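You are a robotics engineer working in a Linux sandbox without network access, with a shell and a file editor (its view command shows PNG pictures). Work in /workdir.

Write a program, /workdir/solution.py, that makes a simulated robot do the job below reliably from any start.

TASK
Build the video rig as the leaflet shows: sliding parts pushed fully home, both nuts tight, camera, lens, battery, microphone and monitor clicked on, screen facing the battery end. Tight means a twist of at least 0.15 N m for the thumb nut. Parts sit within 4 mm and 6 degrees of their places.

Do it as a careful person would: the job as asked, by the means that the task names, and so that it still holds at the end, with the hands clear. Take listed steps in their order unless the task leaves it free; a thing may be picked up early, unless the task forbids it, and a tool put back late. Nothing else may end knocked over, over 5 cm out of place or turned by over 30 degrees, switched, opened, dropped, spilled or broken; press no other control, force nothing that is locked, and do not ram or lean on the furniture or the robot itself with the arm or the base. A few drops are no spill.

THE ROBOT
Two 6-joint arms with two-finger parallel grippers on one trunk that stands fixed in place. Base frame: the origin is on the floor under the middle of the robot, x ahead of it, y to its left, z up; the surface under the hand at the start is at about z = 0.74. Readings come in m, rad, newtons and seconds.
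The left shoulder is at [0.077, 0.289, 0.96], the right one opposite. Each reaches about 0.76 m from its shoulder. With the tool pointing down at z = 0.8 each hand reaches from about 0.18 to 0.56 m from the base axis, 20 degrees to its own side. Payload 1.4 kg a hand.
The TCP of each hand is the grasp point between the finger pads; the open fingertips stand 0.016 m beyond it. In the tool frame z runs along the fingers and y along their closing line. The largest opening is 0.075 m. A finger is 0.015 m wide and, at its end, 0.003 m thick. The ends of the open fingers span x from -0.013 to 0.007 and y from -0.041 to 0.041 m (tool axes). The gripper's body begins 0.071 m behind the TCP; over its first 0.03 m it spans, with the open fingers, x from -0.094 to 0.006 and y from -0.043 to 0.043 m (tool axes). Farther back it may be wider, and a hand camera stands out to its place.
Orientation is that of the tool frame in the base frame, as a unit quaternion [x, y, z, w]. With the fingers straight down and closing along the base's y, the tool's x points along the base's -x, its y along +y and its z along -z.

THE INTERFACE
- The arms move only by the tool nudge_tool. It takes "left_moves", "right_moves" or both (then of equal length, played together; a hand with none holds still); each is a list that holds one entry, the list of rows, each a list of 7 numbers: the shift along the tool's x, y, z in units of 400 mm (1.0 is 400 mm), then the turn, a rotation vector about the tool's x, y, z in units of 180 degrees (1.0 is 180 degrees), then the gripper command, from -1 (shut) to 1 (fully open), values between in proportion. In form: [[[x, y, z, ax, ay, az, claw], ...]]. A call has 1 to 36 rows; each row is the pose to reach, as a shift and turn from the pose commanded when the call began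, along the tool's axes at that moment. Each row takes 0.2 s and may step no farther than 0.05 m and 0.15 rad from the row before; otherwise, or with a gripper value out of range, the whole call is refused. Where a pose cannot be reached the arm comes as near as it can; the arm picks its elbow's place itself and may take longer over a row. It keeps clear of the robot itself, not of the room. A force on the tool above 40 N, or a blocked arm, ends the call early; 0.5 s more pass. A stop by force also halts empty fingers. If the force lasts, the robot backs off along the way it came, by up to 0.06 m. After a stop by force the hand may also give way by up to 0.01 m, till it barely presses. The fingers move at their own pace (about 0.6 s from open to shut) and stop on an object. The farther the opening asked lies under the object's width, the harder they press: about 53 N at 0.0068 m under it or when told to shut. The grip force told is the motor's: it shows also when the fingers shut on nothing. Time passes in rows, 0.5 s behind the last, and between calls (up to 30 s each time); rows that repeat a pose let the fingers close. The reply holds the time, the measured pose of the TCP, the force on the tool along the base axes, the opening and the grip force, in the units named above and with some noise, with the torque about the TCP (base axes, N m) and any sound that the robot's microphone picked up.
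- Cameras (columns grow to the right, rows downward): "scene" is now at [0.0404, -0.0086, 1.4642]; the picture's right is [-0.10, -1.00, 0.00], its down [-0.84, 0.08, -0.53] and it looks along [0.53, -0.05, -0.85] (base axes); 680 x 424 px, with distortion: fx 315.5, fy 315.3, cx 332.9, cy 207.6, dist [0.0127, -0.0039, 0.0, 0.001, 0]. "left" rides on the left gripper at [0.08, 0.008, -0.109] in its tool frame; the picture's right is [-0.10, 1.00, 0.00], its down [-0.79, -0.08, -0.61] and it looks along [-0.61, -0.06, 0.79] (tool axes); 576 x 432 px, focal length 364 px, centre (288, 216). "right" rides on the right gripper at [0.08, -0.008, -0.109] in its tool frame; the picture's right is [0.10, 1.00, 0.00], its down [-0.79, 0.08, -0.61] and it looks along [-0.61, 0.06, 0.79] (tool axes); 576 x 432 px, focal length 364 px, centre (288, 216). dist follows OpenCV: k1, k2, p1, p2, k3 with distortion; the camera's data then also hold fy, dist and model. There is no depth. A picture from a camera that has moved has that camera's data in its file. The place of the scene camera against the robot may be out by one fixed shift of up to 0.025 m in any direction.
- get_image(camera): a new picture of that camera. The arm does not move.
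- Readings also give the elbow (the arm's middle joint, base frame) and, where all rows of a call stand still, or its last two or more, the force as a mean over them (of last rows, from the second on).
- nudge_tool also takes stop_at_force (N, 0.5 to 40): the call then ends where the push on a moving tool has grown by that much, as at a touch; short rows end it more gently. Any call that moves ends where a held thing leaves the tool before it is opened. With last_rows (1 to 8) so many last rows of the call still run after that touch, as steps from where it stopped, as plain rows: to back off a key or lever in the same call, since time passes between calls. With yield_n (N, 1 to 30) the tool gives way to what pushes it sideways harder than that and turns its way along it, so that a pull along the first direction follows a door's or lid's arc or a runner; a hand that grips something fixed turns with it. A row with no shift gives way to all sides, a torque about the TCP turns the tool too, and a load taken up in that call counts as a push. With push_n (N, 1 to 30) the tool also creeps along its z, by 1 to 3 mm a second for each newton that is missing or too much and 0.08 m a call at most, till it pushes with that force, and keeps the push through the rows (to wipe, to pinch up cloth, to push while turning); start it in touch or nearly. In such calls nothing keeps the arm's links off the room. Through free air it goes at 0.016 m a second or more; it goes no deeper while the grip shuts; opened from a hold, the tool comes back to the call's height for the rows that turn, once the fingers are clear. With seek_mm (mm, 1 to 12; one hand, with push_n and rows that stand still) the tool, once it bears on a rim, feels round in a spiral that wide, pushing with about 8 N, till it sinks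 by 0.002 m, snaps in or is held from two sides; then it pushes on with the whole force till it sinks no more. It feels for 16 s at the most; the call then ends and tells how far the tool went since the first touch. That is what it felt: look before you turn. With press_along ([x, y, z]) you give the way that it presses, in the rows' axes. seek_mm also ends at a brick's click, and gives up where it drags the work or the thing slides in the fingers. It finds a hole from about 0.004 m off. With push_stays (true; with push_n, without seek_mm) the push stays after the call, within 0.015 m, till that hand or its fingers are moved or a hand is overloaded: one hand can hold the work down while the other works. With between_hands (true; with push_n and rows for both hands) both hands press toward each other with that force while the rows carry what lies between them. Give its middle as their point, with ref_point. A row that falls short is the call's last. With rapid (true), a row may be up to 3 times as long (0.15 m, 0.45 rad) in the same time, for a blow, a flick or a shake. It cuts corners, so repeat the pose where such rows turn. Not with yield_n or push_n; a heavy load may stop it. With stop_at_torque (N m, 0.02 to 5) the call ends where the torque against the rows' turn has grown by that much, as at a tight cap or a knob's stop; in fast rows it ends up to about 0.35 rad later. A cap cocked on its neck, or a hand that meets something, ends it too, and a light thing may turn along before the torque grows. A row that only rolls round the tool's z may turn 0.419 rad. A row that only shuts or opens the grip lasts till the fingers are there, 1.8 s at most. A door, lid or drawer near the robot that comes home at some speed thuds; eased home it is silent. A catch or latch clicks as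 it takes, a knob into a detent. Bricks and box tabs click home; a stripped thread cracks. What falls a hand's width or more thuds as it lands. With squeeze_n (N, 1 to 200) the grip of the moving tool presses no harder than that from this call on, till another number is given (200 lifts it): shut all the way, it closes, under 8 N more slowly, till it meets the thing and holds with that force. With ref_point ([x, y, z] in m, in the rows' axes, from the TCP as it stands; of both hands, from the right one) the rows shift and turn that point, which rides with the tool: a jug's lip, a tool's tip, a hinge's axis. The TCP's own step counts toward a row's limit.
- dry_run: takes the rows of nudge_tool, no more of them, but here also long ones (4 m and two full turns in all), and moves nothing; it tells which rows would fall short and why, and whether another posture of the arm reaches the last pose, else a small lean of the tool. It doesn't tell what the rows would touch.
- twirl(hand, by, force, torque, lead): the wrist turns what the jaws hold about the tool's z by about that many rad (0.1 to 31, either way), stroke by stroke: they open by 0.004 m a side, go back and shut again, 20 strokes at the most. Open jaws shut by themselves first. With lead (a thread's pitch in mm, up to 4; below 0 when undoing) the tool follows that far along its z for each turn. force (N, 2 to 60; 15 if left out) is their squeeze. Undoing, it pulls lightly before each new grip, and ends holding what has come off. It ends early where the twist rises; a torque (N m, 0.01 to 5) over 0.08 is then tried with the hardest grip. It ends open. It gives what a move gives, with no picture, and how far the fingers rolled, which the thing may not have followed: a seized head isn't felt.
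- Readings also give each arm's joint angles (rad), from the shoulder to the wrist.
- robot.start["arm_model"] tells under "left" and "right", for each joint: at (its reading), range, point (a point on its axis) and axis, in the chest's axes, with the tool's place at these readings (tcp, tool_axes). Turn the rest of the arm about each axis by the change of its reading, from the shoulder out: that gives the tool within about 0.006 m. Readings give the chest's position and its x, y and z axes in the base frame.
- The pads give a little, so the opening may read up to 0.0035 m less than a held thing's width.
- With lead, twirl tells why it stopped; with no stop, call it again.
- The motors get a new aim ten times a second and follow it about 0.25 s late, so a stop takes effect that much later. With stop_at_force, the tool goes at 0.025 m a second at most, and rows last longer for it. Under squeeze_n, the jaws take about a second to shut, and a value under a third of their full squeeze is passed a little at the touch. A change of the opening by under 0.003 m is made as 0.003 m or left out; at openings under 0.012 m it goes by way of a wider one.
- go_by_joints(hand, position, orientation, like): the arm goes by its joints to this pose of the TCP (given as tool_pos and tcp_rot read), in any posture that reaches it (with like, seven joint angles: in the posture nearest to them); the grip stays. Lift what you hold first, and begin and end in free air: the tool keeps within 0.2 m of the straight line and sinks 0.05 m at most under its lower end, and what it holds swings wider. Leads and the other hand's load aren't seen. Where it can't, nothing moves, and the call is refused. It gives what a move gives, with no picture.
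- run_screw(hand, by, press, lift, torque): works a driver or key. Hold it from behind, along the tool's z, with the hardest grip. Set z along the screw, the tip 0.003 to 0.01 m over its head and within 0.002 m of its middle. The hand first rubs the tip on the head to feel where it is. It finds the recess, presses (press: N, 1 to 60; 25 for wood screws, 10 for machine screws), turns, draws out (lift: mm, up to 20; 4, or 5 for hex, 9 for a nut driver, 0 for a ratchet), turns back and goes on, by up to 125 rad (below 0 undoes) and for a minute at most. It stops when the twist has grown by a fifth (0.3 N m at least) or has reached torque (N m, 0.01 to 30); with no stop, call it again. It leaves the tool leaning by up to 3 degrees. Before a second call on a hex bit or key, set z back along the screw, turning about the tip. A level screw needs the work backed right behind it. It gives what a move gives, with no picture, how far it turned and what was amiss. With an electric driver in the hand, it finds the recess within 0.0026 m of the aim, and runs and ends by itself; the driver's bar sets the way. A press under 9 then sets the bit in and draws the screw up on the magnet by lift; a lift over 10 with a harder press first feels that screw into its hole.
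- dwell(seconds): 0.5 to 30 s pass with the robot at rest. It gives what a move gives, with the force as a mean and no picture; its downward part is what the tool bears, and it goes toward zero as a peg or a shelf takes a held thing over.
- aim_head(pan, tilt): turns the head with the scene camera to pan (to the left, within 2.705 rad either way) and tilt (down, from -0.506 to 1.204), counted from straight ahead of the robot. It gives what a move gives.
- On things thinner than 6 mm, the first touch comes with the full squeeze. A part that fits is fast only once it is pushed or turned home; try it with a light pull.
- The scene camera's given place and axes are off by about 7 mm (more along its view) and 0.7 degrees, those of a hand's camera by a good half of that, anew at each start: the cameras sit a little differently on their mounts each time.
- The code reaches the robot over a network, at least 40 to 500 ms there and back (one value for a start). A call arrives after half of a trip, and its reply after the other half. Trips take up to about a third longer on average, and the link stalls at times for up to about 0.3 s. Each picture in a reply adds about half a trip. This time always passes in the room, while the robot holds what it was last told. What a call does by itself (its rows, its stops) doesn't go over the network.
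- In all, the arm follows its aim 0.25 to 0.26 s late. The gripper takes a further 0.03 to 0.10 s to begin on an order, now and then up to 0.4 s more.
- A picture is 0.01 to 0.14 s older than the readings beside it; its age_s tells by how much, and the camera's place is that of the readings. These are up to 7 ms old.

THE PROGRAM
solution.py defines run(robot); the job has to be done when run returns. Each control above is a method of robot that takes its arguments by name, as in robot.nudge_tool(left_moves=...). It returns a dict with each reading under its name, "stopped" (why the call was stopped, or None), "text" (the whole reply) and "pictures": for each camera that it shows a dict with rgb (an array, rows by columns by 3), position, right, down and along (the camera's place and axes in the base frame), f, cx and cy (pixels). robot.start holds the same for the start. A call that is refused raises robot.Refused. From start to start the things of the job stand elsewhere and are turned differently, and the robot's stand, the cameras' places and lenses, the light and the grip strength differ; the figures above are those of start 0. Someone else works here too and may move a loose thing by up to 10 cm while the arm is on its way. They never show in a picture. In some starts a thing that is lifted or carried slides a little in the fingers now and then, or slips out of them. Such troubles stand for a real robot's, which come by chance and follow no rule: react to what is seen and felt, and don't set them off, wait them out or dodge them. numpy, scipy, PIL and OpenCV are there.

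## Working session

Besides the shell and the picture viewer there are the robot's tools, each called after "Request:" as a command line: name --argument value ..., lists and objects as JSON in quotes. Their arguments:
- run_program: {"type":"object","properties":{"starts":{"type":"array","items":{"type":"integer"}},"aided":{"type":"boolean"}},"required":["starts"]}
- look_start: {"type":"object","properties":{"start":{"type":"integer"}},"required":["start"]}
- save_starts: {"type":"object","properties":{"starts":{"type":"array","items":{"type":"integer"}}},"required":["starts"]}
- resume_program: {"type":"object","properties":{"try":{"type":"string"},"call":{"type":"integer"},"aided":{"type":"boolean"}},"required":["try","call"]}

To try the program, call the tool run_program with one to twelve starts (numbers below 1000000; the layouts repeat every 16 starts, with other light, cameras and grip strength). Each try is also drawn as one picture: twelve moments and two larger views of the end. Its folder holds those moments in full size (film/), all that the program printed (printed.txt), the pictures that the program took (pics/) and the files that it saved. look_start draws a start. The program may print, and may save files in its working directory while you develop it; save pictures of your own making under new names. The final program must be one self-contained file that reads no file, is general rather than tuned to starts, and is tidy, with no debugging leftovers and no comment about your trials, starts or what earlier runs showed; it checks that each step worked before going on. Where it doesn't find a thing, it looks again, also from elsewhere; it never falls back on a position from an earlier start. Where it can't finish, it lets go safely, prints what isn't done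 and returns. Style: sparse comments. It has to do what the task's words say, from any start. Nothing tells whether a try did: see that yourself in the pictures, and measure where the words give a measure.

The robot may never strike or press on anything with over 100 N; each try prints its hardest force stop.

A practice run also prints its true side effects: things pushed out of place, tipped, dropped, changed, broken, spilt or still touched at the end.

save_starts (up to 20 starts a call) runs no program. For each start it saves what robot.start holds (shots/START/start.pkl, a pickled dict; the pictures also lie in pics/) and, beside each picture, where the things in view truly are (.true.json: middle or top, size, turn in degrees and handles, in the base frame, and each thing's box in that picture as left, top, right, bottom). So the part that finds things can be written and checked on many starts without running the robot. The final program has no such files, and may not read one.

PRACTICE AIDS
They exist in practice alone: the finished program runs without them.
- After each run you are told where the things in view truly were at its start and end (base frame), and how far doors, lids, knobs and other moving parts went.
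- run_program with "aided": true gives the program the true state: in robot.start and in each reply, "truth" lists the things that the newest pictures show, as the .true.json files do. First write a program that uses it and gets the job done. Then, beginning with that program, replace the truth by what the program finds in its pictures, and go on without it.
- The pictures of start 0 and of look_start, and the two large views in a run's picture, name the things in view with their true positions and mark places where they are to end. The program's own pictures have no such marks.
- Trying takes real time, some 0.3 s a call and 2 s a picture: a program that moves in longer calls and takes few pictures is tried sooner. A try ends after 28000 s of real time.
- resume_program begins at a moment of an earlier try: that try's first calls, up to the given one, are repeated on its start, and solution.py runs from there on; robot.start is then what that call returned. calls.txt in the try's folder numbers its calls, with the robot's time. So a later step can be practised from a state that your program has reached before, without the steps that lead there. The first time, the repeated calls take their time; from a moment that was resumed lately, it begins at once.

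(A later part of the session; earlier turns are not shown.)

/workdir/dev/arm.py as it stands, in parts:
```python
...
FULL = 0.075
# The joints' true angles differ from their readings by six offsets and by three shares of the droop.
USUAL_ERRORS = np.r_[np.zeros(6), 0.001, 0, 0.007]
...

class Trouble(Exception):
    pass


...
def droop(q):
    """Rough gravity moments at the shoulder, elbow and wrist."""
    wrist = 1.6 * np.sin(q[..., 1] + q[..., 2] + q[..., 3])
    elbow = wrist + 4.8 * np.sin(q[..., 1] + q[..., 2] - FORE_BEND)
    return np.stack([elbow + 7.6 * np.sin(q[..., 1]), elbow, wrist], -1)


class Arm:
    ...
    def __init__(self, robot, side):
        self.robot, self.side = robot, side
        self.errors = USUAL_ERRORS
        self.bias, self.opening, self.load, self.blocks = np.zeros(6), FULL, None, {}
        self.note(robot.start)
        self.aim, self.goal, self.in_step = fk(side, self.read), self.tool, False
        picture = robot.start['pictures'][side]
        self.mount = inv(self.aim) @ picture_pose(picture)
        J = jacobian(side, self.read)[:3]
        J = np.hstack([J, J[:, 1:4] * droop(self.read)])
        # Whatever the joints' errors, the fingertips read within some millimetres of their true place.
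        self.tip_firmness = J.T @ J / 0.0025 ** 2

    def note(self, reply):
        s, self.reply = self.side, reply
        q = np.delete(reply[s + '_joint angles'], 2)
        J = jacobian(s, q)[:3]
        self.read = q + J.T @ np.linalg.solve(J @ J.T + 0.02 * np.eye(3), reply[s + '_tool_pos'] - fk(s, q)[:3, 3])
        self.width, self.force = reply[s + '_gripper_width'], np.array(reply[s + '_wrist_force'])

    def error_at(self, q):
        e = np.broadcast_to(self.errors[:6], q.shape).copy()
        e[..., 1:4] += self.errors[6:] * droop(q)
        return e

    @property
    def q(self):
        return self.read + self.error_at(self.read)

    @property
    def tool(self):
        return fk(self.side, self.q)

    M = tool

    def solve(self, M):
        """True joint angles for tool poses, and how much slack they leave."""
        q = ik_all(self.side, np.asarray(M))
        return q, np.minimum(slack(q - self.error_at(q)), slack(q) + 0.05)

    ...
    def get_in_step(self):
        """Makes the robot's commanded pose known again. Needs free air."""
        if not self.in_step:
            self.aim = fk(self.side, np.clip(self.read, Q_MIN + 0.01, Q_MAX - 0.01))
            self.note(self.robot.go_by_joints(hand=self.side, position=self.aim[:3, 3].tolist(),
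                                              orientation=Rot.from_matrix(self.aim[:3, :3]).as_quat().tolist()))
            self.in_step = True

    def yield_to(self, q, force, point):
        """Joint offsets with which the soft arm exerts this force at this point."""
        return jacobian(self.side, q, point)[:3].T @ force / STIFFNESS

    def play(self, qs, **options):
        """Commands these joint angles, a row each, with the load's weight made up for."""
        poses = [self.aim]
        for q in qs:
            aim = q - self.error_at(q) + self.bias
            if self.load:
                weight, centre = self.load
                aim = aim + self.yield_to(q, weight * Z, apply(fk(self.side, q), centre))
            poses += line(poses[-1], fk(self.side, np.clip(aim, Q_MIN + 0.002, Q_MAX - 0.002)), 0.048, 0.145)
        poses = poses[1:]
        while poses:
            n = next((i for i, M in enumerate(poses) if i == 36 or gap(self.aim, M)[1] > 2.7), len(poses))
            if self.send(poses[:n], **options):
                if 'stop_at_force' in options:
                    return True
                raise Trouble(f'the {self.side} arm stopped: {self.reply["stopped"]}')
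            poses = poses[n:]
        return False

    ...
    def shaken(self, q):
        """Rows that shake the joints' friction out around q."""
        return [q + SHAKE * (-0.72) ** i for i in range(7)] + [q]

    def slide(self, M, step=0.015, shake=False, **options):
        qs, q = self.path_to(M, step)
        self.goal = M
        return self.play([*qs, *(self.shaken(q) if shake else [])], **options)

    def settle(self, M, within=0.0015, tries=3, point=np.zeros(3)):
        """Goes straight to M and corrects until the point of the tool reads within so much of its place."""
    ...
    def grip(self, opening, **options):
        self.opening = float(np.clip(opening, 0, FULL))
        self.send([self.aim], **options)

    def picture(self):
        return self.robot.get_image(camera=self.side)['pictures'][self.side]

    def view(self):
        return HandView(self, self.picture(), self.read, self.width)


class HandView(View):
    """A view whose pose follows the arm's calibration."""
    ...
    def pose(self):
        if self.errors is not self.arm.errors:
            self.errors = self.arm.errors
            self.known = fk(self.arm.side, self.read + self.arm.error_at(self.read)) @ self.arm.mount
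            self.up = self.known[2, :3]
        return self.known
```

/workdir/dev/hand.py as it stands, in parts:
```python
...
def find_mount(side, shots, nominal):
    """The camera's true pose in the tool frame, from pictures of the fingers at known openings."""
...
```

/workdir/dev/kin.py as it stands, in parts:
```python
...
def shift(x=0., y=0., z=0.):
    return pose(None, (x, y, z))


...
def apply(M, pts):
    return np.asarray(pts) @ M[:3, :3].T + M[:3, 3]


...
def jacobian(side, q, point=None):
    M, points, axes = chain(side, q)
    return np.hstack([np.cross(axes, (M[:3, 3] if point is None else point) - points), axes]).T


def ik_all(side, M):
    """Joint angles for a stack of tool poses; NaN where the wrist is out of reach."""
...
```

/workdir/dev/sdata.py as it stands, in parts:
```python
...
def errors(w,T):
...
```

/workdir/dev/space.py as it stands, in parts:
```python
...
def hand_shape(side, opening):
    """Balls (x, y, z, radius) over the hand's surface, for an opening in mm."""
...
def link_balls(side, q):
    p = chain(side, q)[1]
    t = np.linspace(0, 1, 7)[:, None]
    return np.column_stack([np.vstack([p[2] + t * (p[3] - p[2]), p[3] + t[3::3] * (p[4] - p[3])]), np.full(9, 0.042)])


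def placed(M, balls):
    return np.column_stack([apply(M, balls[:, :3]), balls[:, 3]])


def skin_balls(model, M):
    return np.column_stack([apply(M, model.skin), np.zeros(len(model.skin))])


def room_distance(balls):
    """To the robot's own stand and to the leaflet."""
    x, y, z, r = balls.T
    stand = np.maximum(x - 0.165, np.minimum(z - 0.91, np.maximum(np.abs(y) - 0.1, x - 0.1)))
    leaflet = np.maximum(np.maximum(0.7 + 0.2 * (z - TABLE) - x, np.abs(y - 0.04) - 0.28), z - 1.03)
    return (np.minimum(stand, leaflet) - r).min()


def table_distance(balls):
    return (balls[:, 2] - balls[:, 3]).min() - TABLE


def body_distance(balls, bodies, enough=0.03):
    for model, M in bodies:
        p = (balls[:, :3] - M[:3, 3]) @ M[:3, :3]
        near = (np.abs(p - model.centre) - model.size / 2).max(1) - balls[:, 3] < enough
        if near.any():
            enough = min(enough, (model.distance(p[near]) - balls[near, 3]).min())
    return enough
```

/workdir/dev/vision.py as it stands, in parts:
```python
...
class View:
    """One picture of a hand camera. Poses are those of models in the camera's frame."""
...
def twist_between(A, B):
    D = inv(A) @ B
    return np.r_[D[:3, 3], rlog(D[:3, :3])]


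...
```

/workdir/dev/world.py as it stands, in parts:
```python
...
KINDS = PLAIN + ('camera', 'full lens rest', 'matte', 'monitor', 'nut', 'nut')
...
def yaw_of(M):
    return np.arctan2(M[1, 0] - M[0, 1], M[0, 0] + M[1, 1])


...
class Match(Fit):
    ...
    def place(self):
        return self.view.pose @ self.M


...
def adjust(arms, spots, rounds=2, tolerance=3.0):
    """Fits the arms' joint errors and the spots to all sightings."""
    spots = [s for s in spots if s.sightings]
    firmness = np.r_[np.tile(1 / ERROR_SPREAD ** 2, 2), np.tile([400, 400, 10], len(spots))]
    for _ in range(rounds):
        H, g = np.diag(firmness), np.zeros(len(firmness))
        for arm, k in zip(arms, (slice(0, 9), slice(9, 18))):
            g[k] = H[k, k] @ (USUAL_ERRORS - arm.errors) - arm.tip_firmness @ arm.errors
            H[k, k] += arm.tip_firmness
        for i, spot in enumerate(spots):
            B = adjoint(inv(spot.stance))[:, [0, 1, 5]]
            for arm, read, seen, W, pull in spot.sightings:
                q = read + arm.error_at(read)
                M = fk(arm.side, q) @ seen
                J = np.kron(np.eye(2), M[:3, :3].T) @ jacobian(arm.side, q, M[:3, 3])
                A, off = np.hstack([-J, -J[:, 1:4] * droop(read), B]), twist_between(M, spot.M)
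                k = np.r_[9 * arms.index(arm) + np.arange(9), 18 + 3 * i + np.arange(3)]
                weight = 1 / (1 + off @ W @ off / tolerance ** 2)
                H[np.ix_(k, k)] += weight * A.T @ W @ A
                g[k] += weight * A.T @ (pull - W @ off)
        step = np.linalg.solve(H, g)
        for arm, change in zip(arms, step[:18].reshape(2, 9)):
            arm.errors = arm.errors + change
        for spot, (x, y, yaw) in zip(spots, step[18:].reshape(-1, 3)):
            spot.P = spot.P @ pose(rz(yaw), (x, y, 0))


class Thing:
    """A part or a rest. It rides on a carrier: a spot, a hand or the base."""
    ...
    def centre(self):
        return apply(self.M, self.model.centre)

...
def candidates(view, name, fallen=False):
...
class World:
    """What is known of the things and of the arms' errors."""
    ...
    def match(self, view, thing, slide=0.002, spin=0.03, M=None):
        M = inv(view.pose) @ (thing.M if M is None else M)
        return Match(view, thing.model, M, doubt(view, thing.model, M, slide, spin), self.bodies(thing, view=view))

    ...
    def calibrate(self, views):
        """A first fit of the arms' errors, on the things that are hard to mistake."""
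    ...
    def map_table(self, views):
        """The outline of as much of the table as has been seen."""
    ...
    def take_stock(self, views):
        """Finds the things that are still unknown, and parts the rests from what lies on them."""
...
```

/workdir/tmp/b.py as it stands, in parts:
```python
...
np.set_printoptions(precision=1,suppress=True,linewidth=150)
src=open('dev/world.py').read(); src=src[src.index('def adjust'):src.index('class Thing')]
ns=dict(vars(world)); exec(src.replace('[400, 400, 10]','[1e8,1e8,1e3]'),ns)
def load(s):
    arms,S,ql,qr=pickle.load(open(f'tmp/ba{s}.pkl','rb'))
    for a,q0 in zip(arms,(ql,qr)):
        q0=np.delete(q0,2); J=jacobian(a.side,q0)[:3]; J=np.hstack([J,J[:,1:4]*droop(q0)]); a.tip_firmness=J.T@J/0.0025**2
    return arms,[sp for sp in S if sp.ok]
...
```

```bash
cd /workdir && export OMP_NUM_THREADS=1 OPENBLAS_NUM_THREADS=1 && cat > tmp/c.py <<'E'
import sys; sys.path.insert(0,'/workdir/dev')
from sdata import *
from scipy.optimize import least_squares
np.set_printoptions(precision=0,suppress=True,linewidth=170)
def f(side,q,p): 
    e=p[:6].copy(); e[1:4]+=p[6:9]*droop(q); return shift(*p[9:12])@fk(side,q+e)
sd=np.r_[0.02,0.02,0.02,0.1,0.1,0.1,0.002,0.003,0.005,0.03,0.03,0.03]; E=[]
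for s in range(16,24):
    arms,S,ql,qr=pickle.load(open(f'tmp/ba{s}.pkl','rb'))
    for a,q0 in zip(arms,(ql,qr)):
        obs=[]; q0=np.delete(q0,2)
        for sp in S:
            if not sp.ok: continue
            for arm,read,seen,W,pull in sp.sightings:
                if arm is a:
                    val,vec=np.linalg.eigh((W+W.T)/2); obs.append((read,seen,(vec*np.sqrt(np.maximum(val,0))).T,sp.T@sp.stance))
        def res(p):
            c={}
            for q,*_ in obs:
                if id(q) not in c: c[id(q)]=f(a.side,q,p)
            return np.concatenate([L@twist_between(c[id(q)]@seen,M) for q,seen,L,M in obs]+[p/sd])
        r=least_squares(res,np.r_[a.errors[:6],np.zeros(6)],loss='soft_l1',x_scale=sd); p=r.x
        d=(f(a.side,q0,p)-fk(a.side,q0))[:3,3]; E.append(np.r_[p,d])
        print(s,a.side[0],len(obs),round(r.cost),p*1000,d*1000)
np.set_printoptions(precision=1); E=np.array(E)*1000; print(E.mean(0),E.std(0),sep='\n')
E
python3 tmp/c.py
```

```text
16 l 29 43 [ -3. -10.   2. -63. -14. -15.   1.   0.  -1. -16.   0.   2.] [-4. -8.  1.]
16 r 32 52 [  0. -16.   6. -32. -27.  30.   1.   1.  -0.  -6.  -6.   3.] [-3.  2.  3.]
17 l 32 56 [-2. -7.  3. 57. -6. 64.  1.  0.  0. 13.  3. -3.] [-0. -3.  0.]
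17 r 37 91 [  2.  -6.  -3.   7.   8. -10.   1.  -1.   1.   0.   1.   0.] [-0. -0.  2.]
18 l 29 47 [  8.  -9.   3. -54.  17.  21.   1.  -0.  -1. -13.   2.   3.] [-2.  6.  1.]
18 r 43 76 [ -4.  -1.   4. -12. -27. -19.   2.  -0.   1.  -1.  -3.   6.] [ 1. -0.  4.]
19 l 40 82 [  4. -15.  -1.  48.  15. -30.   1.  -1.  -1.   9.  -2.  -5.] [-1. -4.  1.]
19 r 31 36 [  1.  -3. -12. -29.   0.  -8.   1.  -2.   0. -12.   0.  -1.] [-3.  5.  2.]
20 l 38 65 [ -9.  -0.   3.  56. -38.  -7.   1.  -1.  -0.  13.   3.  -1.] [1. 9. 1.]
20 r 41 46 [-14.   3.  10.  36. -37.   6.  -0.   1.  -0.  12.  -2.   3.] [ 1. -3.  2.]
21 l 31 55 [  0.   3. -15. 114.  -2.  -7.   1.  -2.   3.  21.   1.  -9.] [ 1. -5.  1.]
21 r 40 57 [ -1. -19.  -2. -35.   2. -22.   2.  -1.  -1. -11.   0.  -1.] [-1.  0.  1.]
22 l 36 79 [ -4. -10.   3.  -9. -18.  38.   1.   0.  -1.  -1.   4.   0.] [1. 1. 0.]
22 r 31 39 [  5. -27.   8.   2.  17. -51.   1.   1.  -1.   2.   3.  -3.] [-2. -3. -1.]
23 l 36 66 [  6. -24.   2. -39.  19.  10.   1.  -0.  -2.  -9.   0.  -1.] [-2.  5.  1.]
23 r 34 54 [ -1. -15.   5.  32.   4. -71.   1.   1.  -1.   9.   2.  -3.] [ 0. -6. -1.]
[-0.7 -9.7  1.   5.1 -5.3 -4.4  0.9 -0.2 -0.2  0.6  0.3 -0.5 -1.  -0.3  1.3]
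[ 5.2  8.7  6.4 46.9 18.7 32.1  0.4  0.8  1.  11.   2.5  3.4  1.7  4.6  1.2]
```

```bash
cd /workdir && export OMP_NUM_THREADS=1 OPENBLAS_NUM_THREADS=1 && python3 - <<'E'
s=open('dev/arm.py').read()
a=s.index("# The joints' true angles"); b=s.index("class Trouble")
s=s[:a]+"""# An arm differs from its readings by six joint offsets, three shares of the droop and a shift as a whole.
USUAL_ERRORS = np.array([0, -8, 0, 0, 0, 0, 1, 0, 0, 0, 0, 0]) / 1000
ERROR_SPREAD = np.array([6, 9, 7, 50, 35, 40, 0.6, 0.8, 1, 15, 10, 8]) / 1000


"""+s[b:]
s=s.replace("""        J = jacobian(side, self.read)[:3]
        J = np.hstack([J, J[:, 1:4] * droop(self.read)])
""","""        J = self.sensitivity(self.read, self.aim[:3, 3])[:3] / [[0.002], [0.005], [0.002]]
""").replace("J.T @ J / 0.0025 ** 2","J.T @ J")
s=s.replace("self.errors[6:] * droop(q)","self.errors[6:9] * droop(q)")
s=s.replace("""        return fk(self.side, self.q)
""","""        return self.at(self.q)
""")
s=s.replace("""    @property
    def q(self):""","""    def sensitivity(self, read, point):
        \"\"\"How a point of the tool shifts and turns with the errors.\"\"\"
        J = jacobian(self.side, read + self.error_at(read), point - self.errors[9:])
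        return np.hstack([J, J[:, 1:4] * droop(read), np.eye(6)[:, :3]])

    def at(self, q):
        return shift(*self.errors[9:]) @ fk(self.side, q)

    @property
    def q(self):""")
s=s.replace("q = ik_all(self.side, np.asarray(M))","q = ik_all(self.side, shift(*-self.errors[9:]) @ np.asarray(M))")
s=s.replace("jacobian(self.side, q, point)[:3].T @ force","jacobian(self.side, q, apply(fk(self.side, q), point))[:3].T @ force")
s=s.replace("exerts this force at this point.","exerts this force at this point of the tool.")
s=s.replace("weight * Z, apply(fk(self.side, q), centre))","weight * Z, centre)")
s=s.replace("self.known = fk(self.arm.side, self.read + self.arm.error_at(self.read)) @ self.arm.mount","self.known = self.arm.at(self.read + self.arm.error_at(self.read)) @ self.arm.mount")
open('dev/arm.py','w').write(s)
s=open('dev/world.py').read()
s=s.replace("(slice(0, 9), slice(9, 18))","(slice(0, 12), slice(12, 24))")
s=s.replace("""                q = read + arm.error_at(read)
                M = fk(arm.side, q) @ seen
                J = np.kron(np.eye(2), M[:3, :3].T) @ jacobian(arm.side, q, M[:3, 3])
                A, off = np.hstack([-J, -J[:, 1:4] * droop(read), B]), twist_between(M, spot.M)
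                k = np.r_[9 * arms.index(arm) + np.arange(9), 18 + 3 * i + np.arange(3)]
""","""                M = arm.at(read + arm.error_at(read)) @ seen
                J = arm.sensitivity(read, M[:3, 3])
                A, off = np.hstack([-(M[:3, :3].T @ J.reshape(2, 3, 12)).reshape(6, 12), B]), twist_between(M, spot.M)
                k = np.r_[12 * arms.index(arm) + np.arange(12), 24 + 3 * i + np.arange(3)]
""").replace("step[:18].reshape(2, 9)","step[:24].reshape(2, 12)").replace("step[18:]","step[24:]")
open('dev/world.py','w').write(s)
E
(python3 dev/sdata.py 16 17 18 19 > tmp/o1 2>&1 &  python3 dev/sdata.py 20 21 22 23 > tmp/o2 2>&1; wait); cat tmp/o1 tmp/o2 | grep -v edge
```

```text
16 42 base:5/0 rod r:5/0 filte:6/0 plate:4/0 focus:8/0 batte:6/0 mic:7/0 camer:6/1 lens :3/0 matte:6/0 monit:6/0 nut:5/0 nut:14/0 rod:3/0 rod:3/0 filte:6/0 lens:3/1
17 44 base:1/0 rod r:4/0 filte:3/0 plate:4/0 focus:2/0 batte:2/0 mic:13/1 camer:1/1 lens :10/0 matte:2/1 monit:2/1 nut:4/0 nut:4/0 rod:3/0 rod:2/0 filte:3/0 lens:8/1
18 50 base:2/0 rod r:4/0 filte:2/0 plate:3/1 focus:2/0 batte:5/0 mic:7/0 camer:4/0 lens :5/0 matte:2/0 monit:4/0 nut:4/0 nut:5/0 rod:2/0 rod:2/0 filte:2/0 lens:3/0
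19 41 base:2/1 rod r:5/1 filte:5/0 plate:1/1 focus:3/1 batte:4/0 mic:9/0 camer:3/0 lens :2/1 matte:4/0 monit:2/1 nut:3/0 nut:5/0 rod:3/1 rod:3/1 filte:5/0 lens:0/1
20 43 base:1/0 rod r:4/0 filte:4/0 plate:2/0 focus:1/0 batte:2/0 mic:3/0 camer:6/1 lens :3/0 matte:3/0 monit:2/1 nut:6/0 nut:3/0 rod:2/0 rod:1/0 filte:4/0 lens:3/0
21 47 base:2/0 rod r:4/0 filte:4/0 plate:3/0 focus:4/0 batte:1/0 mic:6/0 camer:4/0 lens :5/1 matte:2/0 monit:4/0 nut:1/0 nut:5/0 rod:3/0 rod:3/0 filte:4/0 lens:4/1
22 41 base:1/0 rod r:4/0 filte:2/1 plate:5/0 focus:1/0 batte:1/0 mic:6/1 camer:1/1 lens :8/0 matte:4/0 monit:5/0 nut:4/0 nut:2/0 rod:3/0 rod:3/0 filte:2/1 lens:6/1
23 44 base:1/0 rod r:3/0 filte:4/0 plate:3/0 focus:4/0 batte:9/90 mic:7/1 camer:1/1 lens :5/0 matte:2/0 monit:5/0 nut:5/0 nut:4/0 rod:1/0 rod:1/0 filte:4/0 lens:3/0
```

```bash
cd /workdir && export OMP_NUM_THREADS=1 OPENBLAS_NUM_THREADS=1
python3 - <<'E'
s=open('dev/space.py').read()
s=s.replace("""    leaflet = np.maximum""","""    stand = np.minimum(stand, np.maximum(np.hypot(x - 0.06, np.abs(y) - 0.3) - 0.05, z - 1.0))
    leaflet = np.maximum""")
open('dev/space.py','w').write(s)
s=open('dev/arm.py').read()
s=s.replace("self.bias, self.opening, self.load, self.blocks = np.zeros(6), FULL, None, {}","self.bias, self.opening, self.load, self.held, self.blocks = np.zeros(6), FULL, None, None, {}")
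open('dev/arm.py','w').write(s)
E
cat > dev/motion.py <<'E'
import itertools
from world import *

SURVEY = np.array([(0.35, -0.14, 2.03, 1.3, 1.21, 0.48), (0.72, 0.67, 0.83, 1.43, 1.98, -1.57),
                   (0.12, -0.06, 1.78, 1.27, 2.0, -1.41), (0.1, 0.58, 0.89, 1.38, 1.6, -1.7),
                   (-0.64, 0.37, 1.39, 1.28, 1.58, -1.69), (-0.89, 0.37, 1.39, 1.28, 1.58, -1.69),
                   (-0.35, 0.58, 0.89, 1.38, 1.54, 1.7), (-0.11, 0.37, 1.39, 1.28, 1.56, 1.69)])
PARK = np.array([-0.9, -0.1, 1.7, 1.4, PI / 2, 0])
RAISE = np.array([0, -1, 0.2, 0.3, 0, 0])


def bezier(points, t):
    points = np.repeat(np.array(points)[:, None], len(t), 1)
    while len(points) > 1:
        points = points[:-1] + t[:, None] * np.diff(points, axis=0)
    return points[0]


def paced(arm, points):
    """Joint angles along a curve, a row apart, easing in and out."""
    qs = bezier(points, np.linspace(0, 1, 25))
    tips = np.array([arm.at(q)[:3, 3] for q in qs])
    rows = np.maximum(np.linalg.norm(np.diff(tips, axis=0), axis=1) / 0.03, np.abs(np.diff(qs, axis=0)).max(1) / 0.1)
    rows = np.r_[0, np.cumsum(rows + 1e-9)]
    t = np.linspace(0, 1, int(rows[-1]) + 3)[1:]
    t -= 0.6 * np.sin(2 * PI * t) / (2 * PI)
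    return bezier(points, np.interp(t * rows[-1], rows, np.linspace(0, 1, 25)))


class Mover(World):
    """Moves the arms through free air, and looks around."""

    def clearance(self, arm, q, bodies, opening=None, load=None, table=True):
        """How far the arm and its load, given as balls in the tool frame, stay from everything."""
        M = arm.at(q)
        balls = hand_shape(arm.side, round(1000 * (arm.width if opening is None else opening)))
        balls = np.vstack([placed(M, balls), placed(shift(*arm.errors[9:]), link_balls(arm.side, q))] +
                          ([] if load is None else [placed(M, load)]))
        return min(table_distance(balls) if table else 1, room_distance(balls), body_distance(balls, bodies))

    def route(self, arm, start, end):
        bodies = self.bodies(arm.held)
        load = skin_balls(arm.held.model, arm.held.offset)[::2] if arm.held else None
        ends = [(arm.at(q)[:3, 3], self.clearance(arm, q, bodies, load=load)) for q in (start, end)]
        lifts = sorted(itertools.product((0, 0.12, 0.25, 0.45, 0.7), repeat=2), key=lambda h: sum(h) + max(h))
        best, most = None, -0.012
        for k in range(150):
            vias = np.array([start, end]) + np.outer(lifts[k % 25], RAISE)
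            vias += RNG.normal(size=(2, 6)) * 0.06 * (k // 25)
            vias = np.clip(vias, Q_MIN + 0.1, np.maximum(Q_MAX - 0.1, [start, end]))
            qs, worst = paced(arm, [start, vias[0], vias[0], vias[1], vias[1], end]), 0
            for q in RNG.permutation(qs):
                tip = arm.at(q)[:3, 3]
                wanted = min(0.025, *(room - 0.003 + 0.15 * np.linalg.norm(tip - p) for p, room in ends))
                worst = min(worst, self.clearance(arm, q, bodies, load=load) - wanted)
                if worst <= most:
                    break
            if worst == 0:
                return qs
            if worst > most:
                best, most = qs, worst
        if best is None:
            raise Trouble(f'no free way for the {arm.side} arm')
        return best

    def move(self, arm, q, shake=False):
        arm.get_in_step()
        arm.bias = np.zeros(6)
        arm.play([*self.route(arm, arm.q, q), *(arm.shaken(q) if shake else [])])
        arm.goal, arm.parked = arm.at(q), False

    def park(self, arm):
        if not arm.parked:
            self.move(arm, PARK + arm.error_at(PARK))
            arm.parked = True

    def travel(self, arm, M, shake=False):
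        q, room = arm.solve(M)
        if room < -0.02:
            raise Trouble(f'the {arm.side} arm cannot reach')
        self.park(self.arms[1 - self.arms.index(arm)])
        self.move(arm, q, shake)

    def sweep(self, arm, poses):
        """Pictures from high above the table, with the readings that belong to them."""
        self.park(self.arms[1 - self.arms.index(arm)])
        shots = []
        for q in poses:
            self.move(arm, q + arm.error_at(q))
            shots.append((arm.picture(), arm.read, arm.width))
            arm.opening = 0
        return shots

    def survey(self):
        views = []
        for arm in self.arms:
            shots = self.sweep(arm, SURVEY)
            first = [(self.robot.start['pictures'][arm.side], None, self.robot.start[arm.side + '_gripper_width'])]
            arm.mount = find_mount(arm.side, [(View(p), width) for p, _, width in first + shots[:2]], arm.mount)
            views += [HandView(arm, *shot) for shot in shots]
        rough = self.calibrate(views)
        self.things = [Thing(name) for name in KINDS]
        found = self.take_stock(views)
        self.spots = [spot for spot in self.spots if spot not in rough]
        adjust(self.arms, self.spots)
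        for _ in range(2):
            if not found:
                for arm in self.arms:
                    more = SURVEY + RNG.uniform(-1, 1, SURVEY.shape) * [0.2, 0.05, 0.05, 0.1, 0.2, 0.25]
                    views += [HandView(arm, *shot) for shot in self.sweep(arm, more)]
                found = self.take_stock(views)
        self.map_table(views)
        candidates.cache_clear()
        if not found:
            raise Trouble('not found: ' + ', '.join(t.name for t in self.things if not t.carrier))
E
sed -i 's/self.aim, self.goal, self.in_step = fk(side, self.read), self.tool, False$/self.aim, self.goal, self.in_step, self.parked = fk(side, self.read), self.tool, False, False/' dev/arm.py
cat > dev/harness.py <<'E'
import sys,os,pickle,time,glob,traceback; sys.path.insert(0,'/workdir/dev')
import numpy as np
np.set_printoptions(precision=1,suppress=True,linewidth=170)
class Proxy:
    def __init__(s,robot,n=0): s.r,s.start,s.n,s.truth,s.log=robot,robot.start,n,[],[]
    def __getattr__(s,k):
        f=getattr(s.r,k)
        def g(**kw):
            r=f(**kw); s.n+=1
            if r.get('truth'): s.truth=r['truth']
            return r
        return g
def save(w,tag):
    r=w.robot; keep=[(a.robot,a.blocks,a.reply) for a in w.arms]; w.robot=None
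    for a in w.arms: a.robot,a.blocks,a.reply=None,{},None
    import copyreg,vision
    names={id(m):k for k,m in vision.MODELS.items()}
    class P(pickle.Pickler):
        def persistent_id(s,o): return names.get(id(o)) if isinstance(o,vision.Model) else None
    P(open(f'ck_{tag}.pkl','wb')).dump((w.__dict__,r.n)); print(f'[ck {tag} call {r.n}]')
    w.robot=r
    for a,k in zip(w.arms,keep): a.robot,a.blocks,a.reply=k
def load(cls,robot,path):
    import vision
    class U(pickle.Unpickler):
        def persistent_load(s,k): return vision.MODELS[k]
    d,n=U(open(glob.glob(path)[0],'rb')).load(); w=cls.__new__(cls); w.__dict__=d; w.robot=robot and Proxy(robot,n)
    for a in w.arms: a.robot=w.robot
    return w
E
cat > solution.py <<'E'
import sys; sys.path.insert(0,'/workdir/dev')
from harness import *
from motion import *
def run(robot):
    w=Mover(Proxy(robot)); t=time.time()
    w.survey(); print(time.time()-t); save(w,'survey')
    for t in w.things: print(t.name,t.centre.round(3).tolist(),round(np.degrees(yaw_of(t.M))),end='; ')
E
```

```text
(no output)
```

Request:
run_program --starts '[4]' --aided true

```text
start 4: the program ran to its end; ended at 76 s after 38 calls; force stops 0; side effects: none; picture: runs/015_start4/film.png
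truly, at the start (base frame, m): rig base middle [0.379, 0.08, 0.769], turned -85.0 degrees; support rod middle [0.238, 0.434, 0.759], turned 155.0 degrees; support rod middle [0.284, 0.413, 0.759], turned 155.0 degrees; focus unit middle [0.463, 0.334, 0.774], turned 43.0 degrees; matte box middle [0.241, 0.656, 0.794], turned -69.0 degrees; filter frame middle [0.507, 0.586, 0.795], turned -81.0 degrees; top plate middle [0.557, -0.323, 0.749], turned 98.0 degrees; box camera middle [0.292, -0.359, 0.769], turned -19.0 degrees; camera lens middle [0.236, 0.152, 0.77], turned 151.0 degrees; rig battery middle [0.409, -0.087, 0.756], turned 19.0 degrees; thumb nut middle [0.271, -0.077, 0.748], turned 29.0 degrees; thumb nut middle [0.23, 0.034, 0.748], turned -156.0 degrees; camera microphone middle [0.284, -0.245, 0.755], turned 0.0 degrees; camera monitor middle [0.644, -0.128, 0.752], turned -172.0 degrees; lens rest middle [0.24, 0.155, 0.746], turned -119.0 degrees; rod rest middle [0.261, 0.424, 0.749], turned -115.0 degrees
truly, at the end (base frame, m): rig base middle [0.379, 0.08, 0.769], turned -85.0 degrees; support rod middle [0.238, 0.434, 0.759], turned 155.0 degrees; support rod middle [0.284, 0.413, 0.759], turned 155.0 degrees; focus unit middle [0.463, 0.334, 0.774], turned 43.0 degrees; matte box middle [0.241, 0.656, 0.794], turned -69.0 degrees; filter frame middle [0.507, 0.586, 0.795], turned -81.0 degrees; top plate middle [0.557, -0.323, 0.749], turned 98.0 degrees; box camera middle [0.292, -0.359, 0.769], turned -19.0 degrees; camera lens middle [0.236, 0.152, 0.77], turned 151.0 degrees; rig battery middle [0.409, -0.087, 0.756], turned 19.0 degrees; thumb nut middle [0.271, -0.077, 0.748], turned 29.0 degrees; thumb nut middle [0.23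, 0.034, 0.748], turned -156.0 degrees; camera microphone middle [0.284, -0.245, 0.755], turned 0.0 degrees; camera monitor middle [0.644, -0.128, 0.752], turned -172.0 degrees; rod rest middle [0.261, 0.424, 0.749], turned -115.0 degrees; filter rest middle [0.507, 0.586, 0.755], turned -81.0 degrees
94.9786868095398
[ck survey call 38]
base [0.379, 0.08, 0.769] -85; rod rest [0.262, 0.426, 0.746] 65; filter rest [0.51, 0.587, 0.755] -81; plate [0.556, -0.323, 0.749] 98; focus [0.462, 0.337, 0.775] 42; battery [0.41, -0.088, 0.756] 19; mic [0.283, -0.247, 0.755] 0; camera [0.295, -0.362, 0.769] -18; lens rest [0.24, 0.155, 0.746] -118; matte [0.242, 0.662, 0.795] -69; monitor [0.642, -0.129, 0.753] 9; nut [0.269, -0.077, 0.748] 96; nut [0.227, 0.033, 0.748] -113; rod [0.239, 0.436, 0.759] 65; rod [0.285, 0.415, 0.759] 65; filter [0.51, 0.587, 0.795] -81; lens [0.238, 0.152, 0.77] -118;
```

```bash
cd /workdir && cat > solution.py <<'E'
import sys; sys.path.insert(0,'/workdir/dev')
from harness import *
from motion import *
def run(robot):
    w=load(Mover,robot,'/workdir/runs/015_start4/ck_survey.pkl'); a=w.arms[1]; base=w.all('base')[0]
    G=pose(np.column_stack([X,-Y,-Z]),(0.043,0,0.0635)); a.opening=0.05
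    w.travel(a,shift(z=0.045)@base.M@G,True)
    m=w.match(a.view(),base); print('base',m.quality,twist_between(base.M,m.place)*1000)
    a.settle(m.place@G); print(twist_between(m.place@G,a.tool)*1000,a.bias*1000)
    a.grip(0); print(a.reply['text']); save(w,'grip')
    q0=a.q; log=[]; T0=a.tool
    def test(W,n=3):
        dq=jacobian(a.side,q0).T@W/STIFFNESS
        a.play([q0+dq*min(1,(i+1)/2) for i in range(n+2)])
        log.append((W,ik_all(a.side,a.aim),a.read,np.r_[a.force,a.reply['right_moment']]))
        print(W,log[-1][3],twist_between(T0,a.tool)*1000)
    for W in np.vstack([np.eye(6),-np.eye(6)])[[0,6,1,7,8,2,3,9,4,10,5,11]]*[8,8,12,0.8,0.8,0.8]: test(W)
    test(np.array([0,0,-25.,0,0,0])); test(np.array([0,0,-12.,0,0,0]))
    for f in (0,6,10,14,18,22): test(np.array([0,0,f,0,0,0.]))
    pickle.dump(log,open('k.pkl','wb'))
    cv2.imwrite('v.png',a.picture()['rgb'][...,::-1])
E
```

```text
(no output)
```

Request:
resume_program --try "runs/015_start4" --call 38

```text
start 4: the program ran to its end; ended at 130 s after 28 calls; force stops 0; side effects: wj rig base is still touched; picture: runs/016_start4/film.png
truly, at the start (base frame, m): rig base middle [0.379, 0.08, 0.769], turned -85.0 degrees; support rod middle [0.238, 0.434, 0.759], turned 155.0 degrees; support rod middle [0.284, 0.413, 0.759], turned 155.0 degrees; focus unit middle [0.463, 0.334, 0.774], turned 43.0 degrees; matte box middle [0.241, 0.656, 0.794], turned -69.0 degrees; filter frame middle [0.507, 0.586, 0.795], turned -81.0 degrees; top plate middle [0.557, -0.323, 0.749], turned 98.0 degrees; box camera middle [0.292, -0.359, 0.769], turned -19.0 degrees; camera lens middle [0.236, 0.152, 0.77], turned 151.0 degrees; rig battery middle [0.409, -0.087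, 0.756], turned 19.0 degrees; thumb nut middle [0.271, -0.077, 0.748], turned 29.0 degrees; thumb nut middle [0.23, 0.034, 0.748], turned -156.0 degrees; camera microphone middle [0.284, -0.245, 0.755], turned 0.0 degrees; camera monitor middle [0.644, -0.128, 0.752], turned -172.0 degrees; lens rest middle [0.24, 0.155, 0.746], turned -119.0 degrees; rod rest middle [0.261, 0.424, 0.749], turned -115.0 degrees
truly, at the end (base frame, m): rig base middle [0.379, 0.08, 0.769], turned -85.0 degrees; support rod middle [0.238, 0.434, 0.759], turned 155.0 degrees; support rod middle [0.284, 0.413, 0.759], turned 155.0 degrees; focus unit middle [0.463, 0.334, 0.774], turned 43.0 degrees; matte box middle [0.241, 0.656, 0.794], turned -69.0 degrees; filter frame middle [0.507, 0.586, 0.795], turned -81.0 degrees; top plate middle [0.557, -0.323, 0.749], turned 98.0 degrees; box camera middle [0.292, -0.359, 0.769], turned -19.0 degrees; camera lens middle [0.236, 0.152, 0.77], turned 151.0 degrees; rig battery middle [0.409, -0.087, 0.756], turned 19.0 degrees; thumb nut middle [0.271, -0.077, 0.748], turned 29.0 degrees; thumb nut middle [0.23, 0.034, 0.748], turned -156.0 degrees; camera microphone middle [0.284, -0.245, 0.755], turned 0.0 degrees; camera monitor middle [0.644, -0.128, 0.752], turned -172.0 degrees; lens rest middle [0.24, 0.155, 0.746], turned -119.0 degrees; rod rest middle [0.261, 0.424, 0.749], turned -115.0 degrees
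.894, -0.089, 0.0, 1.695, 1.393, 1.566, 0.009]
left_elbow: [0.058, 0.2971, 1.2229]
right_tool_pos: [0.3791, 0.0501, 0.8093]
right_tcp_rot: [0.743, -0.669, 0.009, -0.024]
right_wrist_force: [4.4, 5.7, -0.8]
right_mean force: [3.24, 3.19, -0.2]
right_moment: [-0.06, 0.18, -0.01]
right_gripper_width: 0.0298
right_gripper_force: 53.3
right_joint angles: [0.904, 1.021, 0.0, 0.983, 1.091, 1.593, -0.771]
right_elbow: [0.211, -0.1071, 1.0981]
right joints allow a turn about the tool's z of: [2.967, -1.222]
chest position: [0.0, 0.0, 0.9601]
chest axes: [[1.0, 0.0, 0.0], [0.0, 1.0, 0.0], [0.0, 0.0, 1.0]]
head pan, tilt: [0.232, 1.112]
[ck grip call 45]
[8. 0. 0. 0. 0. 0.] [-11.5  -6.9  -4.2   0.1  -0.5   0.1] [ 3.3 -3.1 -0.1  3.5  6.4  3.1]
[-8. -0. -0. -0. -0. -0.] [9.8 4.  3.  0.  0.  0.1] [-2.4  3.7  0.7 -9.7 -1.3 -5.4]
[0. 8. 0. 0. 0. 0.] [-0.4 -9.  -1.9  0.1 -0.1 -0.1] [-2.9  1.3 -0.3 -1.  -6.  -4.5]
[-0. -8. -0. -0. -0. -0.] [-0.3  6.6  0.8 -0.1  0.1  0. ] [ 4.2 -0.6  0.5 -3.1 11.8  5.2]
[ -0.  -0. -12.  -0.  -0.  -0.] [ 0.6  0.1  8.5  0.2 -0.   0. ] [-0.5  1.4  2.5 -6.2 -0.5 -1.2]
[ 0.  0. 12.  0.  0.  0.] [ -4.   -4.7 -12.6  -0.1  -0.3   0.1] [ 0.8  0.1 -2.   4.2  3.7 -0.8]
[0.  0.  0.  0.8 0.  0. ] [-6.2 -8.7 -2.9  0.1 -0.6  0.1] [-0.6  0.6  0.3 -2.2 -4.9 -0. ]
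[-0.  -0.  -0.  -0.8 -0.  -0. ] [-3.6 -4.5 -0.6  0.   0.1  0.1] [ 1.5  0.8  0.4 -0.9  6.4 -0.3]
[0.  0.  0.  0.  0.8 0. ] [ 1.5  1.6  1.   0.1 -0.5  0. ] [-0.3  0.8  0.6 -3.9 -4.5  0.4]
[-0.  -0.  -0.  -0.  -0.8 -0. ] [-6.6 -6.5 -3.1  0.1  0.1  0.1] [ 1.  -0.8  0.1  4.6  3.9  0.4]
[0.  0.  0.  0.  0.  0.8] [-2.1 -1.5  0.4  0.1 -0.2 -0.6] [ -1.    0.8   0.3   0.4  -0.2 -10.5]
[-0.  -0.  -0.  -0.  -0.  -0.8] [-2.8 -5.4  0.   0.1  0.1  0.7] [ 1.5 -0.4  0.1 -1.4  1.5 10.3]
[  0.   0. -25.   0.   0.   0.] [-3.1 -1.3 21.1  0.  -0.2  0. ] [ -0.8   2.5   5.2 -12.4   2.1  -1.3]
[  0.   0. -12.   0.   0.   0.] [ 4.8  4.6 10.7 -0.   0.3 -0.1] [-0.4  1.   2.7 -6.1  2.2 -0.2]
[0. 0. 0. 0. 0. 0.] [ 3.5  3.4  0.9  0.  -0.1  0. ] [-0.3  0.1  0.  -0.5  3.7 -0.3]
[0. 0. 6. 0. 0. 0.] [-0.3  0.  -5.3  0.1 -0.4  0.1] [ 0.5 -0.5 -1.1  1.   4.8  1.3]
[ 0.  0. 10.  0.  0.  0.] [ 5.7  6.3 -6.4 -0.   0.1  0.1] [ 0.  -0.9 -1.9  4.9  5.5 -0.1]
[ 0.  0. 14.  0.  0.  0.] [  5.5   8.5 -10.8  -0.2  -0.    0. ] [ 0.1 -1.2 -2.6  7.6  2.1  0.7]
[ 0.  0. 18.  0.  0.  0.] [  1.5   2.2 -15.3   0.1  -0.3   0.1] [ 0.3 -1.1 -3.2  9.7  2.5  2.2]
[ 0.  0. 22.  0.  0.  0.] [ -0.6  -0.4 -18.4  -0.1  -0.1   0.1] [ 0.6 -1.3 -4.3  9.7  2.7  0.9]
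```

```bash
cd /workdir && export OMP_NUM_THREADS=1 OPENBLAS_NUM_THREADS=1 && cat > tmp/a.py <<'E'
from harness import *
from motion import *
log=pickle.load(open('runs/016_start4/k.pkl','rb'))
D=np.array([c-r for W,c,r,w in log]); T=np.array([-jacobian('right',r).T@w for W,c,r,w in log]); R=np.array([r for W,c,r,w in log]); R-=R.mean(0)
for j in range(6):
    A=np.c_[D[:,j],np.ones(len(D))]; k=np.linalg.lstsq(A,T[:,j],rcond=None)[0]
    print(j,k,'resid',(T[:,j]-A@k).std().round(2),'range',T[:,j].std().round(2),'flex mrad/Nm',(np.polyfit(T[:,j],R[:,j],1)[0]*1000).round(1))
print(np.c_[D*1000,T])
E
cd dev && cp ../tmp/a.py /tmp/a.py && cd .. && python3 -c "import sys; sys.path.insert(0,'dev'); exec(open('tmp/a.py').read())"; head -5 runs/016_start4/printed.txt; sed -n 36,48p runs/016_start4/calls.txt
```

```text
0 [81.5 -0. ] resid 0.38 range 1.06 flex mrad/Nm 2.2
1 [71.8  0.1] resid 1.51 range 4.1 flex mrad/Nm 1.1
2 [74.8 -0.2] resid 1.64 range 2.74 flex mrad/Nm -0.6
3 [49.7  0. ] resid 1.25 range 1.51 flex mrad/Nm 1.5
4 [ 8.6 -0. ] resid 0.11 range 0.46 flex mrad/Nm 11.3
5 [9.2 0. ] resid 0.17 range 0.29 flex mrad/Nm 7.0
[[ -26.9  -15.3  -16.1  -33.9   95.9  -30.2   -1.8   -3.4   -4.2   -2.5    0.6   -0.5]
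 [  27.9    4.1   20.    23.9  -97.7   34.8    2.1    2.7    3.3    2.1   -0.9    0.6]
 [  26.7  -15.6  -21.1  -37.1  -79.8   -2.5    2.8   -1.9   -2.5   -1.7   -0.8   -0.1]
 [ -25.5    7.3   21.2   28.8   75.9    4.2   -2.2    0.9    1.4    1.     0.7    0.1]
 [  -1.    58.5   29.5   -8.5  -29.4   -0.1    0.1    4.1    2.2    0.1   -0.3    0.1]
 [  -0.5  -63.1  -36.9    7.5   25.8    1.8   -0.    -6.5   -4.5   -1.1    0.1   -0.1]
 [   0.3   -8.1  -14.5  -11.4  -46.4   -0.7    0.5   -2.4   -3.3   -2.    -0.4   -0.2]
 [  -0.1    6.     1.6   13.7   44.8    2.5    0.1   -1.2   -1.8   -1.4    0.1   -0.1]
 [   0.7    5.3   -0.5   16.   -57.9    1.4    0.     1.1    1.2    0.8   -0.4    0.1]
 [   0.8   -8.1  -10.9  -10.3   55.     0.4   -0.3   -2.8   -3.4   -2.2    0.4   -0.2]
 [   6.9   -1.9   -4.3    2.    -1.   -72.     0.3    0.1   -0.4   -0.4   -0.    -0.6]
 [  -6.4   -3.1   -1.8   -1.9   -2.    73.9    0.1   -0.9   -1.7   -1.5    0.     0.5]
 [  -2.2  121.9   68.8  -21.8  -62.2   -2.2   -0.7    9.2    4.    -1.    -0.6   -0.1]
 [  -0.9   54.4   36.3  -13.1  -31.3   -1.     0.3    5.6    4.1    1.1   -0.3    0.2]
 [  -1.    -7.9    7.5   -7.2   -3.6   -0.1    0.1    1.2    1.7    1.2   -0.2    0.2]
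 [   0.6  -38.8   -8.5   -4.3   11.     0.4   -0.2   -2.1   -0.9    0.4   -0.     0.1]
 [  -0.8  -60.1  -17.2   -1.3   18.6    0.7   -0.1   -1.7    0.9    2.1    0.2    0.3]
 [  -0.   -76.6  -34.8    7.8   30.     0.9   -0.8   -3.5    0.3    2.5    0.4    0.3]
 [  -0.4  -95.3  -49.3   12.8   39.1   -0.7   -0.3   -6.3   -2.5    1.2    0.4    0.2]
 [   0.2 -115.9  -58.4   13.    49.8    1.7   -0.2   -8.5   -4.4    0.2    0.5    0.1]]
base 0.7815471142299567 [  1.8  -3.5   4.1 -15.5   7.9   7.5]
[ 0.3  0.7  0.8 -1.   3.1  0.3] [ 0.3 -3.  -1.3 -0.5 -1.4  0.9]
clock: 95.5
left_tool_pos: [0.2076, 0.4817, 1.0302]
left_tcp_rot: [-0.435, 0.898, 0.028, 0.066]
36 73.4 s get_image
37 75.4 s nudge_tool
38 75.5 s get_image
39 81.9 s nudge_tool
40 86.1 s nudge_tool
41 86.3 s get_image
42 89.3 s nudge_tool
43 91.6 s nudge_tool
44 93.8 s nudge_tool
45 95.5 s nudge_tool
46 97.1 s nudge_tool
47 99.0 s nudge_tool
48 100.7 s nudge_tool
```

```bash
cd /workdir && cat > solution.py <<'E'
import sys; sys.path.insert(0,'/workdir/dev')
from harness import *
from motion import *
def run(robot):
    w=load(Mover,robot,'/workdir/runs/016_start4/ck_grip.pkl'); a=w.arms[1]; base=w.all('base')[0]
    T0=a.tool; q0=a.q; G=inv(base.M)@T0
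    for f in (22,28,33):
        dq=jacobian(a.side,q0).T@np.array([0,0,f,0,0,0])/STIFFNESS
        a.play([q0+dq*0.8]+[q0+dq]*4); print(f,a.force,twist_between(T0,a.tool)*1000)
    W=np.array([0,0,20.,0,0,0]); B0=base.M
    def drag(B):
        q=a.solve(B@G)[0]; cmd=q+jacobian(a.side,q).T@W/STIFFNESS; now=ik_all(a.side,a.aim); now=now+a.error_at(now)
        a.play([now+(cmd-now)*t for t in (0.25,0.5,0.75,1,1)])
        w_=np.linalg.solve(jacobian(a.side,a.q).T,STIFFNESS*(cmd-a.q)); W[[0,1,5]]=w_[[0,1,5]]
        print(w_,a.force,twist_between(B@G,a.tool)*1000,a.width)
    drag(B0)
    for k in range(1,9): drag(B0@pose(rz(0.1*k)))
    B1=B0@pose(rz(0.8))
    for k in range(1,8): drag(shift(0.012*k,0,0)@B1)
    q=a.q; a.play([q]*2); a.grip(0.05); a.goal=a.tool; a.slide(shift(z=0.05)@a.tool); a.view()
    print((shift(0.084,0,0)@B1)[:3,3].round(3).tolist(),np.degrees(yaw_of(B1)))
E
```

```text
(no output)
```

Request:
resume_program --try "runs/016_start4" --call 45

```text
start 4: the program crashed; ended at 119 s after 14 calls; force stops 0; side effects: none; picture: runs/017_start4/film.png
truly, at the start (base frame, m): rig base middle [0.379, 0.08, 0.769], turned -85.0 degrees; support rod middle [0.238, 0.434, 0.759], turned 155.0 degrees; support rod middle [0.284, 0.413, 0.759], turned 155.0 degrees; focus unit middle [0.463, 0.334, 0.774], turned 43.0 degrees; matte box middle [0.241, 0.656, 0.794], turned -69.0 degrees; filter frame middle [0.507, 0.586, 0.795], turned -81.0 degrees; top plate middle [0.557, -0.323, 0.749], turned 98.0 degrees; box camera middle [0.292, -0.359, 0.769], turned -19.0 degrees; camera lens middle [0.236, 0.152, 0.77], turned 151.0 degrees; rig battery middle [0.409, -0.087, 0.756], turned 19.0 degrees; thumb nut middle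 [0.271, -0.077, 0.748], turned 29.0 degrees; thumb nut middle [0.23, 0.034, 0.748], turned -156.0 degrees; camera microphone middle [0.284, -0.245, 0.755], turned 0.0 degrees; camera monitor middle [0.644, -0.128, 0.752], turned -172.0 degrees; lens rest middle [0.24, 0.155, 0.746], turned -119.0 degrees; rod rest middle [0.261, 0.424, 0.749], turned -115.0 degrees
truly, at the end (base frame, m): rig base middle [0.411, 0.1, 0.769], turned -40.0 degrees; support rod middle [0.238, 0.434, 0.759], turned 155.0 degrees; support rod middle [0.284, 0.413, 0.759], turned 155.0 degrees; focus unit middle [0.463, 0.334, 0.774], turned 43.0 degrees; matte box middle [0.241, 0.656, 0.794], turned -69.0 degrees; filter frame middle [0.507, 0.586, 0.795], turned -81.0 degrees; top plate middle [0.557, -0.323, 0.749], turned 98.0 degrees; box camera middle [0.292, -0.359, 0.769], turned -19.0 degrees; camera lens middle [0.236, 0.152, 0.77], turned 151.0 degrees; rig battery middle [0.409, -0.087, 0.756], turned 19.0 degrees; thumb nut middle [0.271, -0.077, 0.748], turned 29.0 degrees; thumb nut middle [0.23, 0.034, 0.748], turned -156.0 degrees; camera microphone middle [0.284, -0.245, 0.755], turned 0.0 degrees; leaflet middle [0.706, 0.186, 0.873], turned -91.0 degrees; lens rest middle [0.24, 0.155, 0.746], turned -119.0 degrees; rod rest middle [0.261, 0.424, 0.749], turned -115.0 degrees
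22 [ -0.3  -0.2 -18.6] [ 0.8 -1.3 -4.   6.8  3.4  0.8]
28 [  1.8   1.2 -20.6] [ -0.9  -2.6 -10.2  16.6  -4.3  -0.3]
33 [  0.   1. -22.] [ -4.8  -3.9 -20.2  28.1 -16.1  -4.2]
[-6.5 -8.9 11.9  2.3 -2.   0.3] [ -0.9  -2.5 -15. ] [ -4.8  -2.8 -16.4  22.3 -17.2  -4.2] 0.0298
[ 9.5  9.9 21.8 -4.8  4.1  0.1] [  3.2   5.3 -13.5] [ 0.7  0.3 -6.1 14.6 -8.6 57.2] 0.0298
[ 5.5  5.8 17.9 -0.6  0.3 -0.1] [ -4.2  -5.1 -20.2] [-13.1 -19.1 -19.7  81.7 -52.  -36.2] 0.0298
[ 3.9  2.6 18.7 -1.2  0.9  0.2] [ -2.6  -1.2 -17.8] [-12.7 -18.7 -19.9  90.1 -52.   24. ] 0.0298
[ 3.5  1.6 20.1 -2.1  1.7  0.3] [  5.    8.4 -16.6] [-11.9 -24.  -21.  109.1 -49.8  10. ] 0.0298
[ 6.9  5.4 22.1 -3.7  3.   0.2] [  1.7   3.8 -15.3] [ -9.6 -26.6 -21.6 122.  -40.7  12.6] 0.0298
[ 9.8  9.1 22.8 -4.   3.3 -0. ] [  0.9   4.7 -18.4] [ -8.1 -32.5 -25.2 144.9 -30.1  -5.4] 0.0298
[-1.7 -5.3 14.9  1.2 -1.2  0.6] [  4.3   7.2 -18.7] [ -4.1 -32.1 -32.4 142.1  -7.  -11.6] 0.0298
[ 5.9  4.8 21.7 -4.5  3.9  0.1] [  2.9   6.8 -13.4] [  4.7 -22.8 -23.5 113.4  15.9  28.6] 0.03
[ 1.  -3.5 16.   0.2 -0.1  0.5] [ -2.9   0.6 -17.9] [ -5.3 -24.9 -27.8 113.5   4.   -8.9] 0.0298
Traceback (most recent call last):
  File "solution.py", line 19, in run
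    for k in range(1,8): drag(shift(0.012*k,0,0)@B1)
                         ~~~~^^^^^^^^^^^^^^^^^^^^^^^
  File "solution.py", line 13, in drag
    a.play([now+(cmd-now)*t for t in (0.25,0.5,0.75,1,1)])
    ~~~~~~^^^^^^^^^^^^^^^^^^^^^^^^^^^^^^^^^^^^^^^^^^^^^^^^
  File "/workdir/dev/arm.py", line 119, in play
    raise Trouble(f'the {self.side} arm stopped: {self.reply["stopped"]}')
arm.Trouble: the right arm stopped: stopped in row 5 (right hand): the held thing left the tool; the commanded pose is now the measured one
```

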